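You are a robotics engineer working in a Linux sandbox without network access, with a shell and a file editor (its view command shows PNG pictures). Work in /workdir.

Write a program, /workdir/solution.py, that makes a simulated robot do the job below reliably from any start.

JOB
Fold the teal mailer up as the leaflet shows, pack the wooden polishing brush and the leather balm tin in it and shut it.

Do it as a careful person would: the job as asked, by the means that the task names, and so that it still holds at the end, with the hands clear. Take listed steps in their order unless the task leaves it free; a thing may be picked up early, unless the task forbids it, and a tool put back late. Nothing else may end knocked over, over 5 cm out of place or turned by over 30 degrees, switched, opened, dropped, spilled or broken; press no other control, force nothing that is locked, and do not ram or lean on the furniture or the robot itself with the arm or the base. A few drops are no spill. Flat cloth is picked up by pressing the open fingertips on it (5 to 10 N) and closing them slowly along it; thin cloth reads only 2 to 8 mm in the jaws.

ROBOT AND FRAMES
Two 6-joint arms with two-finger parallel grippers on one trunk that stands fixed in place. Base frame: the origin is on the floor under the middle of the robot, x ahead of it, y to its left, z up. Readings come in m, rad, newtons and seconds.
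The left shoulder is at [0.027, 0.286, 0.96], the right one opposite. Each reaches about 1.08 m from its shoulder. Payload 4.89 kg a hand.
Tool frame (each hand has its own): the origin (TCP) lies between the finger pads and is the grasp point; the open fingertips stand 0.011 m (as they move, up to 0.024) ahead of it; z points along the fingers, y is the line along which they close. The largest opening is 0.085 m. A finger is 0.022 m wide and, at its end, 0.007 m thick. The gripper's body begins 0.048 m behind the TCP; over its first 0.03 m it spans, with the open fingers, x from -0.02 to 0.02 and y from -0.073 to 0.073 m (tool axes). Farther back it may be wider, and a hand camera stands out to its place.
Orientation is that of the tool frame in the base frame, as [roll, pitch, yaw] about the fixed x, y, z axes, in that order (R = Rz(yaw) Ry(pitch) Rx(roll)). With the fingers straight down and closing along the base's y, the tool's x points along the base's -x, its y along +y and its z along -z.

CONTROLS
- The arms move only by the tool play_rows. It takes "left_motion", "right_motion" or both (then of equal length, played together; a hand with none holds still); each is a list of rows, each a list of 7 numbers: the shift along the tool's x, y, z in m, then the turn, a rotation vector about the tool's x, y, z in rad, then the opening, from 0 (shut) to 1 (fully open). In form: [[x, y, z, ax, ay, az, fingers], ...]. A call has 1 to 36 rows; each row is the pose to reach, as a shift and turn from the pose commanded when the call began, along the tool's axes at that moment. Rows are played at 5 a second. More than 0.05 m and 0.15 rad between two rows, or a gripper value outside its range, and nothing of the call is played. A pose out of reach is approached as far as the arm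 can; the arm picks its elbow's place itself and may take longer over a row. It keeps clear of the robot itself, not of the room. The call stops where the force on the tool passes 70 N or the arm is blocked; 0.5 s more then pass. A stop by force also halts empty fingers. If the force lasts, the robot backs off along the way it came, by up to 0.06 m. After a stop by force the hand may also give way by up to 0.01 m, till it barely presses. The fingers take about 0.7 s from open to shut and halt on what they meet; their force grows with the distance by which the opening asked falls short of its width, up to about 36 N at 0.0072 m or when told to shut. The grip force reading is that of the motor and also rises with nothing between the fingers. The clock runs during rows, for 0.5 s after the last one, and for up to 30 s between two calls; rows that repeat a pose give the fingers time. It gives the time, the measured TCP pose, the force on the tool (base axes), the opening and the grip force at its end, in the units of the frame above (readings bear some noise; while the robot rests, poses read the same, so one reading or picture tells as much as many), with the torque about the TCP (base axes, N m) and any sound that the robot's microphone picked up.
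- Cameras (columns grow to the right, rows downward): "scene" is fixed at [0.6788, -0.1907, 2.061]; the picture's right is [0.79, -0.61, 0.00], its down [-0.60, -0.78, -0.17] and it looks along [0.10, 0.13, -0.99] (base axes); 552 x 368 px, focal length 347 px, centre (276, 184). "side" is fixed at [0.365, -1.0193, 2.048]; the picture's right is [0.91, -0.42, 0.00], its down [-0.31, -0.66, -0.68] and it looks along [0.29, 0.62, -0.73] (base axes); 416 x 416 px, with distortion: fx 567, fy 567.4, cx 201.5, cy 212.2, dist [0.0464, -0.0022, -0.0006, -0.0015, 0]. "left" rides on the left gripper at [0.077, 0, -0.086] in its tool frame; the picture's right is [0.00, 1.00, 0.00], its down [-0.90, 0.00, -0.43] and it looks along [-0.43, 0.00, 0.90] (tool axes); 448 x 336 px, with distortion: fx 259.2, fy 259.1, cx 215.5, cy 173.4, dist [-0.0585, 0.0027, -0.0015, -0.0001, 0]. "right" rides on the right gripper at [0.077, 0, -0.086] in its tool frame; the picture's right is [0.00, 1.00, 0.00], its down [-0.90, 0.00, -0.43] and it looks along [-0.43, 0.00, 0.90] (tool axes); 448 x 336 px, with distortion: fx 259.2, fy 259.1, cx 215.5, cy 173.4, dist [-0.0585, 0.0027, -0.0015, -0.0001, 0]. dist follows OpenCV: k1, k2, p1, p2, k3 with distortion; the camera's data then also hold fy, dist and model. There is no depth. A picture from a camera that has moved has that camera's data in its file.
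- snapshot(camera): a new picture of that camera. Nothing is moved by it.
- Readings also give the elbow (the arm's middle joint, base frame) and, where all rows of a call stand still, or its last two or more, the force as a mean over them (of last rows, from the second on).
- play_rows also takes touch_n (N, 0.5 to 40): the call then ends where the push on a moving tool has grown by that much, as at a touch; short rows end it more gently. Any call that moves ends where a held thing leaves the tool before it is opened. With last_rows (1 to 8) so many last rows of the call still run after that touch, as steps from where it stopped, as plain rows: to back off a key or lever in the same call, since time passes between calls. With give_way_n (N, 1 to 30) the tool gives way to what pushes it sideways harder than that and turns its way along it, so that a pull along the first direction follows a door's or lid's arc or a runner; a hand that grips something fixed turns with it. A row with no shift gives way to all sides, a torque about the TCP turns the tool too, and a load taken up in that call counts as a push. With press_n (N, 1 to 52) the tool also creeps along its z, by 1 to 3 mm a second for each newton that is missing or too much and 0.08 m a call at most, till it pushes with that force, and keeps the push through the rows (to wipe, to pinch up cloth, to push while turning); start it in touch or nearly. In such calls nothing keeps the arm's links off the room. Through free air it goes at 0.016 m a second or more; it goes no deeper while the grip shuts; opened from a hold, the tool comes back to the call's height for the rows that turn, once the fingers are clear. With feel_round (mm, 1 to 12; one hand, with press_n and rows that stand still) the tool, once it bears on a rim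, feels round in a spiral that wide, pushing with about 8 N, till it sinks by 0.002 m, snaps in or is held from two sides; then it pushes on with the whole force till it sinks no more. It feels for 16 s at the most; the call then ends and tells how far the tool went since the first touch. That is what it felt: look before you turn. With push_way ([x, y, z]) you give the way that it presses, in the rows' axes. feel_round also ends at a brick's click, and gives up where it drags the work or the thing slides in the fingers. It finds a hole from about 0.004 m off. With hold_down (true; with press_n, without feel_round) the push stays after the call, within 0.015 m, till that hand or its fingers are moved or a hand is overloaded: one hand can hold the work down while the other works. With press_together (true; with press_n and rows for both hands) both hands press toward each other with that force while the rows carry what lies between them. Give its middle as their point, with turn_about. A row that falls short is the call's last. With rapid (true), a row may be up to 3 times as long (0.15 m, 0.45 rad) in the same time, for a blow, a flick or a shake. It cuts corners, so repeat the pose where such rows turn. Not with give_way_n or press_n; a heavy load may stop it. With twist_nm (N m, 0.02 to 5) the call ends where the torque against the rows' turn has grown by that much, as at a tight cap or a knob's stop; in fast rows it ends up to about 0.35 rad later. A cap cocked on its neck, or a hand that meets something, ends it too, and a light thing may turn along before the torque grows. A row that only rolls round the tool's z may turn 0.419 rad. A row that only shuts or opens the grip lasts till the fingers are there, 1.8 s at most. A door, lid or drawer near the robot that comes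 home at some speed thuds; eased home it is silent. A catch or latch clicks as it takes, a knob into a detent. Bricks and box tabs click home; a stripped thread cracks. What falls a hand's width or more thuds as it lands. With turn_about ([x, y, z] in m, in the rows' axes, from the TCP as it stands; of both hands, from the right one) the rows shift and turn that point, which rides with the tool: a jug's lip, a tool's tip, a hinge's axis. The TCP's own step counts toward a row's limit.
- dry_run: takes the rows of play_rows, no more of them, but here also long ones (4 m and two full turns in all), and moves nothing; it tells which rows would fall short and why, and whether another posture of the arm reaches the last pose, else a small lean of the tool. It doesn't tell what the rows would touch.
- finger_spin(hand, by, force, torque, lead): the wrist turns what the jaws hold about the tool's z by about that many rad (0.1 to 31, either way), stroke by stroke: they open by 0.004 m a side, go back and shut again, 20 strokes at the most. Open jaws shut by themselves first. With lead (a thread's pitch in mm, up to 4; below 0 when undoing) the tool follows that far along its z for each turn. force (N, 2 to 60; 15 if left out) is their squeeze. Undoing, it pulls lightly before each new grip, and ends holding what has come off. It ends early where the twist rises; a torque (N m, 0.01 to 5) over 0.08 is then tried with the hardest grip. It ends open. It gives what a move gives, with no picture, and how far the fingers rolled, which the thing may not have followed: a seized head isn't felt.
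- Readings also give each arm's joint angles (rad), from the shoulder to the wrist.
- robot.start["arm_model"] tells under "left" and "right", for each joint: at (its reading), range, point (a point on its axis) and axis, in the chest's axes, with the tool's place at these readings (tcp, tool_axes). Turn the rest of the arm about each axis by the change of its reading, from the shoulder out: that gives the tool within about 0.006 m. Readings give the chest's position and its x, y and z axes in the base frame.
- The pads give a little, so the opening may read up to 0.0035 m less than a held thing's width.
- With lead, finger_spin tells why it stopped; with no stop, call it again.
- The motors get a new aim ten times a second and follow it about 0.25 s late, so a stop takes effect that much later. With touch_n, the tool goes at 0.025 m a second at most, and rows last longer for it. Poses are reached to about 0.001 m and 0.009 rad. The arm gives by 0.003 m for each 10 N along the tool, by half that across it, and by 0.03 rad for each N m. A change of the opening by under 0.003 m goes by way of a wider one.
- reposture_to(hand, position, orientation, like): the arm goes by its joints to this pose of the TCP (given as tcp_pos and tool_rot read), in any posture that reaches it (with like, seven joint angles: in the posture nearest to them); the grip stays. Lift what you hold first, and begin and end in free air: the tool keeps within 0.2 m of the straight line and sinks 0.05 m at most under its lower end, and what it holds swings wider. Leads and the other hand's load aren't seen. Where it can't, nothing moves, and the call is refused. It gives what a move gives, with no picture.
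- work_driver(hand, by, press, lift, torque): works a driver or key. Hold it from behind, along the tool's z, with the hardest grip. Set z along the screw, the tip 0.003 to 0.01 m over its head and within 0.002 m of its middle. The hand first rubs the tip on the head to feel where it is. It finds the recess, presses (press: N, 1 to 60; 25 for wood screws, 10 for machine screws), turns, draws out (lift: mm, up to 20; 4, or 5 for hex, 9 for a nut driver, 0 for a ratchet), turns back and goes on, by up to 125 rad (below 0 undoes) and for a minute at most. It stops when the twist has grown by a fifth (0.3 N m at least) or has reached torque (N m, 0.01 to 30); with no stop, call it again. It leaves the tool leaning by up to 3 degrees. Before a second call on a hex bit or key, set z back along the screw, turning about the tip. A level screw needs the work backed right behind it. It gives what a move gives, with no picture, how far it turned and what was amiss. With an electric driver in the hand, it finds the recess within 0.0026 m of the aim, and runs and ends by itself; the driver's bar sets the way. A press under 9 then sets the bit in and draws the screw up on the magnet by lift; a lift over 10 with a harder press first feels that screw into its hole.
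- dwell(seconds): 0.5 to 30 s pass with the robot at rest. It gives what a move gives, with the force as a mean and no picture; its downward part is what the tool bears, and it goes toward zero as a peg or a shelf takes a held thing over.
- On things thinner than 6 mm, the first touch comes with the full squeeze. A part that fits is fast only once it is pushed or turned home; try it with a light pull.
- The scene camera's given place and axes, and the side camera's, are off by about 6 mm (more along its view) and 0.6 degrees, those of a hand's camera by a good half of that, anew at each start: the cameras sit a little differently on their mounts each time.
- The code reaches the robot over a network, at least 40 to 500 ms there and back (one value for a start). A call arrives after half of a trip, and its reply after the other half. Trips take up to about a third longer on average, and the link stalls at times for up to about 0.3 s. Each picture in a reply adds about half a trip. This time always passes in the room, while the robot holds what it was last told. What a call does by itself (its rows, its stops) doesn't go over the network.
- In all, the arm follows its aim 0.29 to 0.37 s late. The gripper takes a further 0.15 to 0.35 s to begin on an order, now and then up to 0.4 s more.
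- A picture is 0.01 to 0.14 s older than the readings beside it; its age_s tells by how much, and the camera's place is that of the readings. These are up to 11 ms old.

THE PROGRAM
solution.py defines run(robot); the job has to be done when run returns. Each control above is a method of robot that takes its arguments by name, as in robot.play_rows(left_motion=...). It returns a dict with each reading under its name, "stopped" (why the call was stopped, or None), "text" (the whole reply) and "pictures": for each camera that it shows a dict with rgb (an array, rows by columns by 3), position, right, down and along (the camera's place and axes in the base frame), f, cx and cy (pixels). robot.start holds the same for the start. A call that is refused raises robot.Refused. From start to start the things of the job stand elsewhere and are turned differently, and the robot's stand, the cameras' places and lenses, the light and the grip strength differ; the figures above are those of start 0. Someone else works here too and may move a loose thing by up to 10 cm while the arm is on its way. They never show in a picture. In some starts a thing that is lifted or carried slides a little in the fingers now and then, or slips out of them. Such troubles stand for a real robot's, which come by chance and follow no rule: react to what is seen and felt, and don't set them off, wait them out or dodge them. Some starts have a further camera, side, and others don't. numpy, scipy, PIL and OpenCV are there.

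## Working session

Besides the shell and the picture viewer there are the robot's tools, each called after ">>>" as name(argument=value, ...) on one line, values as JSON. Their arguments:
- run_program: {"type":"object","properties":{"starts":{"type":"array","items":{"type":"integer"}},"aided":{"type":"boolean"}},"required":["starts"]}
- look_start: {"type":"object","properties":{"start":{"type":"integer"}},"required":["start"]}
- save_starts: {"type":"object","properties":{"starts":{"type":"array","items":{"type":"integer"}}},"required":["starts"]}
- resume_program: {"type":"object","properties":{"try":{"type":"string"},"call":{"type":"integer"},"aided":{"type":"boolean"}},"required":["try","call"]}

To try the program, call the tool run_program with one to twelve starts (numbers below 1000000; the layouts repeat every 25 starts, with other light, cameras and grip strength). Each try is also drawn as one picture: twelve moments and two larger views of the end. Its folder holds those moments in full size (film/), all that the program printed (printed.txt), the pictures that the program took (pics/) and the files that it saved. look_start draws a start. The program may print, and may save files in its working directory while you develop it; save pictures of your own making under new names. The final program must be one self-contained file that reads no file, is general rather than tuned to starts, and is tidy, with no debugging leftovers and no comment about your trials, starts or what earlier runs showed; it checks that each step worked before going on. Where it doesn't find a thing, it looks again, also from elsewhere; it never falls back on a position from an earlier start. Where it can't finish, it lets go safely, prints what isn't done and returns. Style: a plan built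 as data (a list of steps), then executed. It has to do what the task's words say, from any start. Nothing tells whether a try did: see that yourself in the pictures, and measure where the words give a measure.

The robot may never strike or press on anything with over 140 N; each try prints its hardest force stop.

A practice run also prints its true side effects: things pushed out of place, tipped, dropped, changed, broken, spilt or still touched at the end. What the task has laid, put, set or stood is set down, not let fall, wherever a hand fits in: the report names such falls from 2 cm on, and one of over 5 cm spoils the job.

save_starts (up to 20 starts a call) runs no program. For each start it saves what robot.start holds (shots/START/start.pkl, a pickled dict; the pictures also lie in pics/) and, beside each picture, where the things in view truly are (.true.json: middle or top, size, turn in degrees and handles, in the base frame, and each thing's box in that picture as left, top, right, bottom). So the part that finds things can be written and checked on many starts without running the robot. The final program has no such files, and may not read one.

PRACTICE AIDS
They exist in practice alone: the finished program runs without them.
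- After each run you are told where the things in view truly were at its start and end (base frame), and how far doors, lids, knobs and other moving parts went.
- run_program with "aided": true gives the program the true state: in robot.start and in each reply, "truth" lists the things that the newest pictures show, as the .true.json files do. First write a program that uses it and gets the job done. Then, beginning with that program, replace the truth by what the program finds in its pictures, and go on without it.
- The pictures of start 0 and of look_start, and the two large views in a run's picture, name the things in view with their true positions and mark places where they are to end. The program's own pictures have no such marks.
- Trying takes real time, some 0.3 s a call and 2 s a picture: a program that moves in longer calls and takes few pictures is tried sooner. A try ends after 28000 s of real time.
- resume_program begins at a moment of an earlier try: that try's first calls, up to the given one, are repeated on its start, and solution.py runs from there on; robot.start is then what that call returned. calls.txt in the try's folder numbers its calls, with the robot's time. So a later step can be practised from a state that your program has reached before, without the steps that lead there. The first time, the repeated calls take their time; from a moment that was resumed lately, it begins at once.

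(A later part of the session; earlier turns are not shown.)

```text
truly, at the end (base frame, m): teal mailer middle [0.675, -0.045, 0.821], turned -89.0 degrees; wooden polishing brush middle [0.68, -0.022, 0.837], turned 142.0 degrees; teal mailer inside top [0.679, -0.045, 0.823], turned -89.0 degrees; leather balm tin middle [0.698, -0.08, 0.835], turned 148.0 degrees; teal mailer right wall top middle [0.676, -0.145, 0.884], turned to 91.8 degrees (shut 90.0, open 0.0); teal mailer left wall top middle [0.674, 0.055, 0.884], turned to 91.7 degrees (shut 90.0, open 0.0); teal mailer right front ear middle [0.639, -0.145, 0.854], turned to 89.5 degrees (shut 90.0, open 0.0); teal mailer left front ear middle [0.637, 0.055, 0.854], turned to 89.5 degrees (shut 90.0, open 0.0); teal mailer right lid wing middle [0.676, -0.132, 0.859], turned to 101.2 degrees (shut 90.0, open 0.0); teal mailer left lid wing middle [0.674, 0.043, 0.859], turned to 101.1 degrees (shut 90.0, open 0.0); teal mailer right outer wall middle [0.676, -0.148, 0.853], turned to 89.6 degrees (shut 90.0, open 0.0); teal mailer left outer wall middle [0.674, 0.059, 0.853], turned to 89.6 degrees (shut 90.0, open 0.0); teal mailer right inner wall middle [0.676, -0.141, 0.853], turned to 87.6 degrees (shut 90.0, open 0.0); teal mailer lid middle [0.675, -0.045, 0.882], turned to 90.9 degrees (shut 90.0, open 0.0); teal mailer left inner wall middle [0.674, 0.052, 0.853], turned to 87.6 degrees (shut 90.0, open 0.0); teal mailer front wall middle [0.609, -0.045, 0.853], turned to 85.9 degrees (shut 90.0, open 0.0)
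truly, parts that move: teal mailer right inner wall turns from 90 (shut) to 0 (open) degrees: 0 at the start, 0 to 110 on the way, 87.6 at the end; teal mailer right wall top turns from 90 (shut) to 0 (open) degrees: 0 at the start, 0 to 98.3 on the way, 91.8 at the end; teal mailer right front ear turns from 90 (shut) to 0 (open) degrees: -0 at the start, -2.2 to 155.1 on the way, 89.5 at the end; teal mailer right outer wall turns from 90 (shut) to 0 (open) degrees: 0 at the start, 0 to 90.4 on the way, 89.6 at the end; teal mailer right back ear turns from 90 (shut) to 0 (open) degrees: 0 at the start, -0.7 to 151 on the way, 89.5 at the end; teal mailer front wall turns from 90 (shut) to 0 (open) degrees: 0 at the start, -4.7 to 135.5 on the way, 85.9 at the end; teal mailer left front ear turns from 90 (shut) to 0 (open) degrees: -0 at the start, -2.2 to 155.6 on the way, 89.5 at the end; teal mailer left inner wall turns from 90 (shut) to 0 (open) degrees: 0 at the start, 0 to 109.4 on the way, 87.6 at the end
Trying to pack the polishing brush: the wooden polishing brush is not squarely in the jaws; the wooden polishing brush does not lie well in the mailer.
The mailer is folded, packed and shut.

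start 11: the program ran to its end; ended at 476 s after 199 calls; force stops 0; side effects: none; picture: runs/033_start11/film.png
truly, at the start (base frame, m): teal mailer middle [0.743, -0.029, 0.821], turned -105.0 degrees; wooden polishing brush middle [0.761, -0.392, 0.834], turned -81.0 degrees; teal mailer inside top [0.746, -0.03, 0.823], turned -105.0 degrees; leather balm tin middle [0.762, 0.261, 0.832], turned -78.0 degrees; teal mailer right inner wall middle [0.688, -0.225, 0.821], turned to 0.0 degrees (shut 90.0, open 0.0); teal mailer right wall top middle [0.697, -0.192, 0.821], turned to 0.0 degrees (shut 90.0, open 0.0); teal mailer right front ear middle [0.618, -0.127, 0.821], turned to -0.0 degrees (shut 90.0, open 0.0); teal mailer right outer wall middle [0.707, -0.159, 0.821], turned to 0.0 degrees (shut 90.0, open 0.0); teal mailer right back ear middle [0.799, -0.178, 0.821], turned to 0.0 degrees (shut 90.0, open 0.0); teal mailer left front ear middle [0.686, 0.121, 0.821], turned to -0.0 degrees (shut 90.0, open 0.0); teal mailer front wall middle [0.651, -0.003, 0.821], turned to 0.0 degrees (shut 90.0, open 0.0); yellow polishing cloth middle [0.741, -0.625, 0.842]; teal mailer right lid wing middle [0.896, -0.191, 0.821], turned to 0.0 degrees (shut 90.0, open 0.0); teal mailer left wall top middle [0.788, 0.135, 0.821], turned to 0.0 degrees (shut 90.0, open 0.0); teal mailer left outer wall middle [0.778, 0.102, 0.821], turned to 0.0 degrees (shut 90.0, open 0.0); teal mailer left inner wall middle [0.797, 0.168, 0.821], turned to 0.0 degrees (shut 90.0, open 0.0)
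truly, at the end (base frame, m): teal mailer middle [0.675, -0.048, 0.821], turned -90.0 degrees; wooden polishing brush middle [0.68, -0.023, 0.837], turned -38.0 degrees; teal mailer inside top [0.679, -0.048, 0.823], turned -90.0 degrees; leather balm tin middle [0.698, -0.085, 0.835], turned 109.0 degrees; teal mailer left wall top middle [0.675, 0.052, 0.884], turned to 92.5 degrees (shut 90.0, open 0.0); teal mailer right wall top middle [0.676, -0.148, 0.884], turned to 91.7 degrees (shut 90.0, open 0.0); teal mailer right front ear middle [0.639, -0.148, 0.853], turned to 89.6 degrees (shut 90.0, open 0.0); teal mailer left front ear middle [0.638, 0.052, 0.853], turned to 89.6 degrees (shut 90.0, open 0.0); teal mailer right lid wing middle [0.675, -0.135, 0.859], turned to 101.4 degrees (shut 90.0, open 0.0); teal mailer left lid wing middle [0.675, 0.039, 0.859], turned to 101.2 degrees (shut 90.0, open 0.0); teal mailer left outer wall middle [0.675, 0.055, 0.853], turned to 89.6 degrees (shut 90.0, open 0.0); teal mailer right outer wall middle [0.676, -0.152, 0.853], turned to 89.6 degrees (shut 90.0, open 0.0); teal mailer right inner wall middle [0.676, -0.145, 0.853], turned to 87.6 degrees (shut 90.0, open 0.0); teal mailer left inner wall middle [0.675, 0.048, 0.853], turned to 86.9 degrees (shut 90.0, open 0.0); teal mailer lid middle [0.675, -0.048, 0.882], turned to 90.9 degrees (shut 90.0, open 0.0); teal mailer front wall middle [0.61, -0.048, 0.853], turned to 88.2 degrees (shut 90.0, open 0.0)
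truly, parts that move: teal mailer right inner wall turns from 90 (shut) to 0 (open) degrees: 0 at the start, -0.2 to 109.3 on the way, 87.6 at the end; teal mailer right wall top turns from 90 (shut) to 0 (open) degrees: 0 at the start, -0.2 to 98.5 on the way, 91.7 at the end; teal mailer right front ear turns from 90 (shut) to 0 (open) degrees: -0 at the start, -1.9 to 155.4 on the way, 89.6 at the end; teal mailer right outer wall turns from 90 (shut) to 0 (open) degrees: 0 at the start, 0 to 90.4 on the way, 89.6 at the end; teal mailer right back ear turns from 90 (shut) to 0 (open) degrees: 0 at the start, -0.6 to 150.3 on the way, 89.5 at the end; teal mailer left front ear turns from 90 (shut) to 0 (open) degrees: -0 at the start, -1.9 to 154.6 on the way, 89.6 at the end; teal mailer front wall turns from 90 (shut) to 0 (open) degrees: 0 at the start, -5 to 135.3 on the way, 88.2 at the end; teal mailer right lid wing turns from 90 (shut) to 0 (open) degrees: 0 at the start, -1.4 to 172 on the way, 101.4 at the end
The mailer is folded, packed and shut.

start 13: the program ran to its end; ended at 482 s after 219 calls; force stops 0; side effects: none; picture: runs/033_start13/film.png
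truly, at the start (base frame, m): teal mailer middle [0.714, -0.06, 0.821], turned -98.0 degrees; wooden polishing brush middle [0.765, -0.376, 0.834], turned -109.0 degrees; teal mailer inside top [0.718, -0.06, 0.823], turned -98.0 degrees; leather balm tin middle [0.768, 0.291, 0.832], turned -84.0 degrees; teal mailer left front ear middle [0.64, 0.081, 0.821], turned to -0.0 degrees (shut 90.0, open 0.0); teal mailer left inner wall middle [0.744, 0.142, 0.821], turned to 0.0 degrees (shut 90.0, open 0.0); teal mailer left wall top middle [0.739, 0.108, 0.821], turned to 0.0 degrees (shut 90.0, open 0.0); teal mailer right inner wall middle [0.685, -0.262, 0.821], turned to 0.0 degrees (shut 90.0, open 0.0); teal mailer left outer wall middle [0.734, 0.074, 0.821], turned to 0.0 degrees (shut 90.0, open 0.0); teal mailer right wall top middle [0.69, -0.228, 0.821], turned to 0.0 degrees (shut 90.0, open 0.0); teal mailer right front ear middle [0.603, -0.174, 0.821], turned to -0.0 degrees (shut 90.0, open 0.0); teal mailer right outer wall middle [0.695, -0.193, 0.821], turned to 0.0 degrees (shut 90.0, open 0.0); teal mailer front wall middle [0.62, -0.046, 0.821], turned to 0.0 degrees (shut 90.0, open 0.0); teal mailer right back ear middle [0.789, -0.201, 0.821], turned to 0.0 degrees (shut 90.0, open 0.0); teal mailer left back ear middle [0.826, 0.054, 0.821], turned to 0.0 degrees (shut 90.0, open 0.0); teal mailer right lid wing middle [0.887, -0.201, 0.821], turned to 0.0 degrees (shut 90.0, open 0.0)
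truly, at the end (base frame, m): teal mailer middle [0.678, -0.045, 0.821], turned -89.0 degrees; wooden polishing brush middle [0.683, -0.021, 0.837], turned 144.0 degrees; teal mailer inside top [0.682, -0.045, 0.823], turned -89.0 degrees; leather balm tin middle [0.7, -0.08, 0.835], turned 150.0 degrees; teal mailer left wall top middle [0.675, 0.055, 0.884], turned to 91.4 degrees (shut 90.0, open 0.0); teal mailer right wall top middle [0.68, -0.145, 0.884], turned to 92.1 degrees (shut 90.0, open 0.0); teal mailer left front ear middle [0.638, 0.054, 0.854], turned to 89.5 degrees (shut 90.0, open 0.0); teal mailer right front ear middle [0.643, -0.146, 0.854], turned to 89.5 degrees (shut 90.0, open 0.0); teal mailer left lid wing middle [0.678, 0.042, 0.859], turned to 101.4 degrees (shut 90.0, open 0.0); teal mailer left outer wall middle [0.675, 0.059, 0.853], turned to 89.5 degrees (shut 90.0, open 0.0); teal mailer left inner wall middle [0.675, 0.051, 0.853], turned to 88.0 degrees (shut 90.0, open 0.0); teal mailer right lid wing middle [0.682, -0.132, 0.859], turned to 101.3 degrees (shut 90.0, open 0.0); teal mailer lid middle [0.68, -0.045, 0.882], turned to 93.0 degrees (shut 90.0, open 0.0); teal mailer right outer wall middle [0.68, -0.149, 0.853], turned to 89.6 degrees (shut 90.0, open 0.0); teal mailer right inner wall middle [0.68, -0.141, 0.853], turned to 87.2 degrees (shut 90.0, open 0.0); teal mailer front wall middle [0.611, -0.047, 0.853], turned to 85.8 degrees (shut 90.0, open 0.0)
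truly, parts that move: teal mailer left front ear turns from 90 (shut) to 0 (open) degrees: -0 at the start, -1.4 to 154.7 on the way, 89.5 at the end; teal mailer left inner wall turns from 90 (shut) to 0 (open) degrees: 0 at the start, 0 to 109.8 on the way, 88 at the end; teal mailer left wall top turns from 90 (shut) to 0 (open) degrees: 0 at the start, 0 to 97.7 on the way, 91.4 at the end; teal mailer right inner wall turns from 90 (shut) to 0 (open) degrees: 0 at the start, 0 to 109.2 on the way, 87.2 at the end; teal mailer left outer wall turns from 90 (shut) to 0 (open) degrees: 0 at the start, 0 to 95.7 on the way, 89.5 at the end; teal mailer right wall top turns from 90 (shut) to 0 (open) degrees: 0 at the start, 0 to 98.3 on the way, 92.1 at the end; teal mailer right front ear turns from 90 (shut) to 0 (open) degrees: -0 at the start, -1.4 to 153.5 on the way, 89.5 at the end; teal mailer right outer wall turns from 90 (shut) to 0 (open) degrees: 0 at the start, 0 to 90.4 on the way, 89.6 at the end
Trying to pack the polishing brush: the wooden polishing brush is not squarely in the jaws; the wooden polishing brush does not lie well in the mailer.
Trying to pack the polishing brush: the wooden polishing brush is not squarely in the jaws; the wooden polishing brush does not lie well in the mailer.
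The mailer is folded, packed and shut.

start 14: the program ran to its end; ended at 485 s after 225 calls; force stops 0; side effects: none; picture: runs/033_start14/film.png
truly, at the start (base frame, m): teal mailer middle [0.735, -0.012, 0.821], turned -62.0 degrees; wooden polishing brush middle [0.828, -0.391, 0.834], turned -126.0 degrees; teal mailer inside top [0.739, -0.011, 0.823], turned -62.0 degrees; leather balm tin middle [0.774, 0.295, 0.832], turned -51.0 degrees; teal mailer right front ear middle [0.714, -0.17, 0.821], turned to -0.0 degrees (shut 90.0, open 0.0); teal mailer left inner wall middle [0.638, 0.167, 0.821], turned to 0.0 degrees (shut 90.0, open 0.0); teal mailer left wall top middle [0.655, 0.137, 0.821], turned to 0.0 degrees (shut 90.0, open 0.0); teal mailer left outer wall middle [0.671, 0.106, 0.821], turned to 0.0 degrees (shut 90.0, open 0.0); teal mailer left front ear middle [0.591, 0.056, 0.821], turned to -0.0 degrees (shut 90.0, open 0.0); teal mailer right inner wall middle [0.833, -0.192, 0.821], turned to 0.0 degrees (shut 90.0, open 0.0); teal mailer front wall middle [0.652, -0.058, 0.821], turned to 0.0 degrees (shut 90.0, open 0.0); teal mailer right wall top middle [0.816, -0.162, 0.821], turned to 0.0 degrees (shut 90.0, open 0.0); teal mailer right outer wall middle [0.8, -0.131, 0.821], turned to 0.0 degrees (shut 90.0, open 0.0); teal mailer left back ear middle [0.757, 0.146, 0.821], turned to 0.0 degrees (shut 90.0, open 0.0); yellow polishing cloth middle [0.741, -0.625, 0.842]; teal mailer left lid wing middle [0.848, 0.18, 0.821], turned to 0.0 degrees (shut 90.0, open 0.0)
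truly, at the end (base frame, m): teal mailer middle [0.674, -0.041, 0.821], turned -89.0 degrees; wooden polishing brush middle [0.677, -0.019, 0.837], turned 142.0 degrees; teal mailer inside top [0.678, -0.041, 0.823], turned -89.0 degrees; leather balm tin middle [0.697, -0.078, 0.835], turned 145.0 degrees; teal mailer right wall top middle [0.675, -0.142, 0.884], turned to 92.2 degrees (shut 90.0, open 0.0); teal mailer left wall top middle [0.673, 0.059, 0.884], turned to 92.2 degrees (shut 90.0, open 0.0); teal mailer right front ear middle [0.638, -0.142, 0.853], turned to 89.5 degrees (shut 90.0, open 0.0); teal mailer left front ear middle [0.637, 0.058, 0.853], turned to 89.6 degrees (shut 90.0, open 0.0); teal mailer right lid wing middle [0.675, -0.129, 0.859], turned to 101.0 degrees (shut 90.0, open 0.0); teal mailer left lid wing middle [0.673, 0.046, 0.859], turned to 101.1 degrees (shut 90.0, open 0.0); teal mailer right outer wall middle [0.675, -0.145, 0.853], turned to 89.6 degrees (shut 90.0, open 0.0); teal mailer right inner wall middle [0.675, -0.138, 0.853], turned to 87.2 degrees (shut 90.0, open 0.0); teal mailer left outer wall middle [0.673, 0.062, 0.853], turned to 89.6 degrees (shut 90.0, open 0.0); teal mailer lid middle [0.674, -0.041, 0.882], turned to 91.0 degrees (shut 90.0, open 0.0); teal mailer left inner wall middle [0.673, 0.055, 0.853], turned to 87.2 degrees (shut 90.0, open 0.0); teal mailer front wall middle [0.609, -0.042, 0.853], turned to 88.1 degrees (shut 90.0, open 0.0)
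truly, parts that move: teal mailer right front ear turns from 90 (shut) to 0 (open) degrees: -0 at the start, -2.1 to 156.3 on the way, 89.5 at the end; teal mailer left inner wall turns from 90 (shut) to 0 (open) degrees: 0 at the start, 0 to 109.4 on the way, 87.2 at the end; teal mailer left wall top turns from 90 (shut) to 0 (open) degrees: 0 at the start, 0 to 94.4 on the way, 92.2 at the end; teal mailer left outer wall turns from 90 (shut) to 0 (open) degrees: 0 at the start, 0 to 95.9 on the way, 89.6 at the end; teal mailer left front ear turns from 90 (shut) to 0 (open) degrees: -0 at the start, -2.1 to 155 on the way, 89.6 at the end; teal mailer right inner wall turns from 90 (shut) to 0 (open) degrees: 0 at the start, 0 to 109.7 on the way, 87.2 at the end; teal mailer front wall turns from 90 (shut) to 0 (open) degrees: 0 at the start, -4.5 to 135.4 on the way, 88.1 at the end; teal mailer right wall top turns from 90 (shut) to 0 (open) degrees: 0 at the start, 0 to 98.5 on the way, 92.2 at the end
Trying to pack the balm tin: stopped in row 9 (left hand): the held thing left the tool; the leather balm tin does not lie well in the mailer.
Trying to shut the lid: the lid stands at 82 degrees.
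The mailer is folded, packed and shut.

start 15: the program ran to its end; ended at 398 s after 194 calls; force stops 0; side effects: none; picture: runs/033_start15/film.png
truly, at the start (base frame, m): teal mailer middle [0.743, -0.028, 0.821], turned -75.0 degrees; wooden polishing brush middle [0.852, -0.338, 0.834], turned -90.0 degrees; teal mailer inside top [0.747, -0.027, 0.823], turned -75.0 degrees; leather balm tin middle [0.787, 0.31, 0.832], turned -107.0 degrees; teal mailer left front ear middle [0.62, 0.072, 0.821], turned to -0.0 degrees (shut 90.0, open 0.0); teal mailer left inner wall middle [0.691, 0.169, 0.821], turned to 0.0 degrees (shut 90.0, open 0.0); teal mailer left wall top middle [0.7, 0.136, 0.821], turned to 0.0 degrees (shut 90.0, open 0.0); teal mailer right front ear middle [0.685, -0.177, 0.821], turned to -0.0 degrees (shut 90.0, open 0.0); teal mailer left outer wall middle [0.709, 0.102, 0.821], turned to 0.0 degrees (shut 90.0, open 0.0); teal mailer front wall middle [0.651, -0.053, 0.821], turned to 0.0 degrees (shut 90.0, open 0.0); teal mailer left back ear middle [0.802, 0.12, 0.821], turned to 0.0 degrees (shut 90.0, open 0.0); teal mailer right wall top middle [0.787, -0.193, 0.821], turned to 0.0 degrees (shut 90.0, open 0.0); teal mailer right inner wall middle [0.795, -0.226, 0.821], turned to 0.0 degrees (shut 90.0, open 0.0); teal mailer right outer wall middle [0.778, -0.159, 0.821], turned to 0.0 degrees (shut 90.0, open 0.0)
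truly, at the end (base frame, m): teal mailer middle [0.675, -0.047, 0.821], turned -89.0 degrees; wooden polishing brush middle [0.679, -0.024, 0.837], turned -37.0 degrees; teal mailer inside top [0.679, -0.047, 0.823], turned -89.0 degrees; leather balm tin middle [0.698, -0.083, 0.835], turned 161.0 degrees; teal mailer left wall top middle [0.673, 0.054, 0.885], turned to 87.7 degrees (shut 90.0, open 0.0); teal mailer right wall top middle [0.676, -0.147, 0.884], turned to 91.6 degrees (shut 90.0, open 0.0); teal mailer left front ear middle [0.638, 0.053, 0.852], turned to 89.6 degrees (shut 90.0, open 0.0); teal mailer right front ear middle [0.64, -0.147, 0.852], turned to 89.6 degrees (shut 90.0, open 0.0); teal mailer left lid wing middle [0.673, 0.041, 0.859], turned to 101.1 degrees (shut 90.0, open 0.0); teal mailer right lid wing middle [0.675, -0.134, 0.859], turned to 100.9 degrees (shut 90.0, open 0.0); teal mailer left outer wall middle [0.673, 0.057, 0.853], turned to 89.6 degrees (shut 90.0, open 0.0); teal mailer left inner wall middle [0.673, 0.05, 0.854], turned to 91.6 degrees (shut 90.0, open 0.0); teal mailer right outer wall middle [0.676, -0.15, 0.853], turned to 89.6 degrees (shut 90.0, open 0.0); teal mailer lid middle [0.675, -0.047, 0.882], turned to 90.9 degrees (shut 90.0, open 0.0); teal mailer right inner wall middle [0.676, -0.143, 0.853], turned to 87.8 degrees (shut 90.0, open 0.0); teal mailer front wall middle [0.61, -0.047, 0.853], turned to 89.0 degrees (shut 90.0, open 0.0)
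truly, parts that move: teal mailer left front ear turns from 90 (shut) to 0 (open) degrees: -0 at the start, -3.7 to 157.1 on the way, 89.6 at the end; teal mailer left inner wall turns from 90 (shut) to 0 (open) degrees: 0 at the start, -0.1 to 113.2 on the way, 91.6 at the end; teal mailer left wall top turns from 90 (shut) to 0 (open) degrees: 0 at the start, -0.1 to 89.6 on the way, 87.7 at the end; teal mailer right front ear turns from 90 (shut) to 0 (open) degrees: -0 at the start, -3.7 to 155.9 on the way, 89.6 at the end; teal mailer left outer wall turns from 90 (shut) to 0 (open) degrees: 0 at the start, 0 to 95.4 on the way, 89.6 at the end; teal mailer front wall turns from 90 (shut) to 0 (open) degrees: 0 at the start, -4.3 to 136.4 on the way, 89 at the end; teal mailer left back ear turns from 90 (shut) to 0 (open) degrees: 0 at the start, -11.4 to 150.3 on the way, 89.6 at the end; teal mailer right wall top turns from 90 (shut) to 0 (open) degrees: 0 at the start, 0 to 94.3 on the way, 91.6 at the end
The mailer is folded, packed and shut.

start 17: the program ran to its end; ended at 397 s after 199 calls; force stops 0; side effects: none; picture: runs/033_start17/film.png
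truly, at the start (base frame, m): teal mailer middle [0.736, -0.068, 0.821], turned -108.0 degrees; wooden polishing brush middle [0.841, -0.388, 0.834], turned -76.0 degrees; teal mailer inside top [0.74, -0.069, 0.823], turned -108.0 degrees; leather balm tin middle [0.758, 0.287, 0.832], turned -113.0 degrees; teal mailer left front ear middle [0.685, 0.083, 0.821], turned to -0.0 degrees (shut 90.0, open 0.0); teal mailer right inner wall middle [0.674, -0.263, 0.821], turned to 0.0 degrees (shut 90.0, open 0.0); teal mailer right wall top middle [0.685, -0.23, 0.821], turned to 0.0 degrees (shut 90.0, open 0.0); teal mailer right front ear middle [0.607, -0.162, 0.821], turned to -0.0 degrees (shut 90.0, open 0.0); teal mailer right outer wall middle [0.695, -0.197, 0.821], turned to 0.0 degrees (shut 90.0, open 0.0); teal mailer left inner wall middle [0.798, 0.127, 0.821], turned to 0.0 degrees (shut 90.0, open 0.0); teal mailer left wall top middle [0.787, 0.094, 0.821], turned to 0.0 degrees (shut 90.0, open 0.0); teal mailer left outer wall middle [0.777, 0.061, 0.821], turned to 0.0 degrees (shut 90.0, open 0.0); teal mailer front wall middle [0.645, -0.039, 0.821], turned to 0.0 degrees (shut 90.0, open 0.0); teal mailer right back ear middle [0.787, -0.219, 0.821], turned to 0.0 degrees (shut 90.0, open 0.0); teal mailer left back ear middle [0.865, 0.026, 0.821], turned to 0.0 degrees (shut 90.0, open 0.0); teal mailer right lid wing middle [0.883, -0.236, 0.821], turned to 0.0 degrees (shut 90.0, open 0.0)
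truly, at the end (base frame, m): teal mailer middle [0.68, -0.043, 0.821], turned -89.0 degrees; wooden polishing brush middle [0.685, -0.019, 0.837], turned -36.0 degrees; teal mailer inside top [0.684, -0.042, 0.823], turned -89.0 degrees; leather balm tin middle [0.705, -0.079, 0.835], turned 126.0 degrees; teal mailer left wall top middle [0.677, 0.058, 0.884], turned to 91.9 degrees (shut 90.0, open 0.0); teal mailer right wall top middle [0.682, -0.143, 0.884], turned to 92.1 degrees (shut 90.0, open 0.0); teal mailer right front ear middle [0.644, -0.144, 0.854], turned to 89.5 degrees (shut 90.0, open 0.0); teal mailer left front ear middle [0.639, 0.057, 0.854], turned to 89.5 degrees (shut 90.0, open 0.0); teal mailer left lid wing middle [0.678, 0.045, 0.859], turned to 100.9 degrees (shut 90.0, open 0.0); teal mailer right lid wing middle [0.682, -0.13, 0.859], turned to 101.0 degrees (shut 90.0, open 0.0); teal mailer left outer wall middle [0.677, 0.061, 0.853], turned to 89.6 degrees (shut 90.0, open 0.0); teal mailer right outer wall middle [0.682, -0.146, 0.853], turned to 89.6 degrees (shut 90.0, open 0.0); teal mailer left inner wall middle [0.677, 0.054, 0.853], turned to 87.5 degrees (shut 90.0, open 0.0); teal mailer right inner wall middle [0.682, -0.139, 0.853], turned to 87.3 degrees (shut 90.0, open 0.0); teal mailer lid middle [0.68, -0.043, 0.882], turned to 91.4 degrees (shut 90.0, open 0.0); teal mailer front wall middle [0.613, -0.044, 0.853], turned to 85.2 degrees (shut 90.0, open 0.0)
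truly, parts that move: teal mailer left front ear turns from 90 (shut) to 0 (open) degrees: -0 at the start, -2.6 to 155.3 on the way, 89.5 at the end; teal mailer right inner wall turns from 90 (shut) to 0 (open) degrees: 0 at the start, 0 to 110.1 on the way, 87.3 at the end; teal mailer right wall top turns from 90 (shut) to 0 (open) degrees: 0 at the start, 0 to 94.8 on the way, 92.1 at the end; teal mailer right front ear turns from 90 (shut) to 0 (open) degrees: -0 at the start, -2.6 to 154.3 on the way, 89.5 at the end; teal mailer right outer wall turns from 90 (shut) to 0 (open) degrees: 0 at the start, 0 to 90.4 on the way, 89.6 at the end; teal mailer left inner wall turns from 90 (shut) to 0 (open) degrees: 0 at the start, 0 to 108.1 on the way, 87.5 at the end; teal mailer left wall top turns from 90 (shut) to 0 (open) degrees: 0 at the start, 0 to 98 on the way, 91.9 at the end; teal mailer left outer wall turns from 90 (shut) to 0 (open) degrees: 0 at the start, 0 to 95.6 on the way, 89.6 at the end
The mailer is folded, packed and shut.

start 18: the program ran to its end; ended at 432 s after 191 calls; force stops 0; side effects: none; picture: runs/033_start18/film.png
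truly, at the start (base frame, m): teal mailer middle [0.763, -0.023, 0.821], turned -115.0 degrees; wooden polishing brush middle [0.785, -0.373, 0.834], turned -60.0 degrees; teal mailer inside top [0.766, -0.024, 0.823], turned -115.0 degrees; leather balm tin middle [0.782, 0.277, 0.832], turned -126.0 degrees; teal mailer left front ear middle [0.73, 0.133, 0.821], turned to -0.0 degrees (shut 90.0, open 0.0); teal mailer front wall middle [0.676, 0.017, 0.821], turned to 0.0 degrees (shut 90.0, open 0.0); yellow polishing cloth middle [0.741, -0.625, 0.842]; teal mailer left outer wall middle [0.819, 0.1, 0.821], turned to 0.0 degrees (shut 90.0, open 0.0); teal mailer left wall top middle [0.833, 0.132, 0.821], turned to 0.0 degrees (shut 90.0, open 0.0); blue polishing cloth middle [0.739, -0.803, 0.844]
truly, at the end (base frame, m): teal mailer middle [0.68, -0.046, 0.821], turned -89.0 degrees; wooden polishing brush middle [0.682, -0.023, 0.837], turned -37.0 degrees; teal mailer inside top [0.684, -0.045, 0.823], turned -89.0 degrees; leather balm tin middle [0.703, -0.08, 0.835], turned 106.0 degrees; teal mailer left wall top middle [0.678, 0.055, 0.884], turned to 91.5 degrees (shut 90.0, open 0.0); teal mailer right wall top middle [0.681, -0.146, 0.884], turned to 91.6 degrees (shut 90.0, open 0.0); teal mailer right front ear middle [0.645, -0.146, 0.853], turned to 89.5 degrees (shut 90.0, open 0.0); teal mailer left front ear middle [0.641, 0.054, 0.853], turned to 89.5 degrees (shut 90.0, open 0.0); teal mailer left lid wing middle [0.678, 0.042, 0.859], turned to 101.1 degrees (shut 90.0, open 0.0); teal mailer right lid wing middle [0.681, -0.133, 0.859], turned to 101.1 degrees (shut 90.0, open 0.0); teal mailer left outer wall middle [0.678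, 0.058, 0.853], turned to 89.6 degrees (shut 90.0, open 0.0); teal mailer right outer wall middle [0.681, -0.149, 0.853], turned to 89.6 degrees (shut 90.0, open 0.0); teal mailer left inner wall middle [0.678, 0.051, 0.853], turned to 87.9 degrees (shut 90.0, open 0.0); teal mailer lid middle [0.68, -0.046, 0.882], turned to 90.9 degrees (shut 90.0, open 0.0); teal mailer right inner wall middle [0.681, -0.142, 0.853], turned to 87.7 degrees (shut 90.0, open 0.0); teal mailer front wall middle [0.614, -0.047, 0.853], turned to 87.8 degrees (shut 90.0, open 0.0)
truly, parts that move: teal mailer left front ear turns from 90 (shut) to 0 (open) degrees: -0 at the start, -2.8 to 156.1 on the way, 89.5 at the end; teal mailer front wall turns from 90 (shut) to 0 (open) degrees: 0 at the start, -4.9 to 135.8 on the way, 87.8 at the end; teal mailer left outer wall turns from 90 (shut) to 0 (open) degrees: 0 at the start, 0 to 95.9 on the way, 89.6 at the end; teal mailer left wall top turns from 90 (shut) to 0 (open) degrees: 0 at the start, 0 to 98 on the way, 91.5 at the end; teal mailer right outer wall turns from 90 (shut) to 0 (open) degrees: 0 at the start, 0 to 90.4 on the way, 89.6 at the end; teal mailer right back ear turns from 90 (shut) to 0 (open) degrees: 0 at the start, -0.6 to 152.7 on the way, 89.5 at the end; teal mailer right wall top turns from 90 (shut) to 0 (open) degrees: 0 at the start, 0 to 98.6 on the way, 91.6 at the end; teal mailer left inner wall turns from 90 (shut) to 0 (open) degrees: 0 at the start, 0 to 106.2 on the way, 87.9 at the end
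The mailer is folded, packed and shut.
```

```bash
cd /workdir; ls; wc -l src/*.py devu.py mku.sh; cat mku.sh; ls runs | tail -30
```

```text
__pycache__
dev.py
devu.py
e1.py
e2.py
e3.py
e4.py
e5.py
e6.py
e_drag.py
exp1.py
kin.py
lib0.py
mk.sh
mku.sh
pics
rep.py
rr.py
runs
shots
solution.py
src
src_old1
src_old2
start0
t0.py
t1.py
t10.py
t11.py
t12.py
t13.py
t14.py
t15.py
t16.py
t17.py
t17x.py
t18.py
t19.py
t2.py
t20.py
t21.py
t22.py
t23.py
t24.py
t2b.py
t3.py
t4.py
t5.py
t6.py
t7.py
t8.py
t9.py
tools.py
tr.py
v
vt.py
  189 src/a_motion.py
  394 src/b_sight.py
  239 src/c_fold.py
   99 src/d_lid.py
   95 src/e_pack.py
  153 src/f_job.py
   82 src/g_plan.py
   18 devu.py
    3 mku.sh
 1272 total
#!/bin/bash
# dev build with logs; optional extra file
cat src/[a-y]_*.py devu.py $1 > solution.py; python3 -m py_compile solution.py
023_start0
024_start0
025_start0
026_start0
027_start0
028_start0
029_start0
030_start1
030_start12
030_start16
030_start2
030_start20
030_start23
030_start5
030_start8
031_start8
032_start3
032_start8
033_start10
033_start11
033_start13
033_start14
033_start15
033_start17
033_start18
033_start3
033_start4
033_start6
033_start7
033_start9
```

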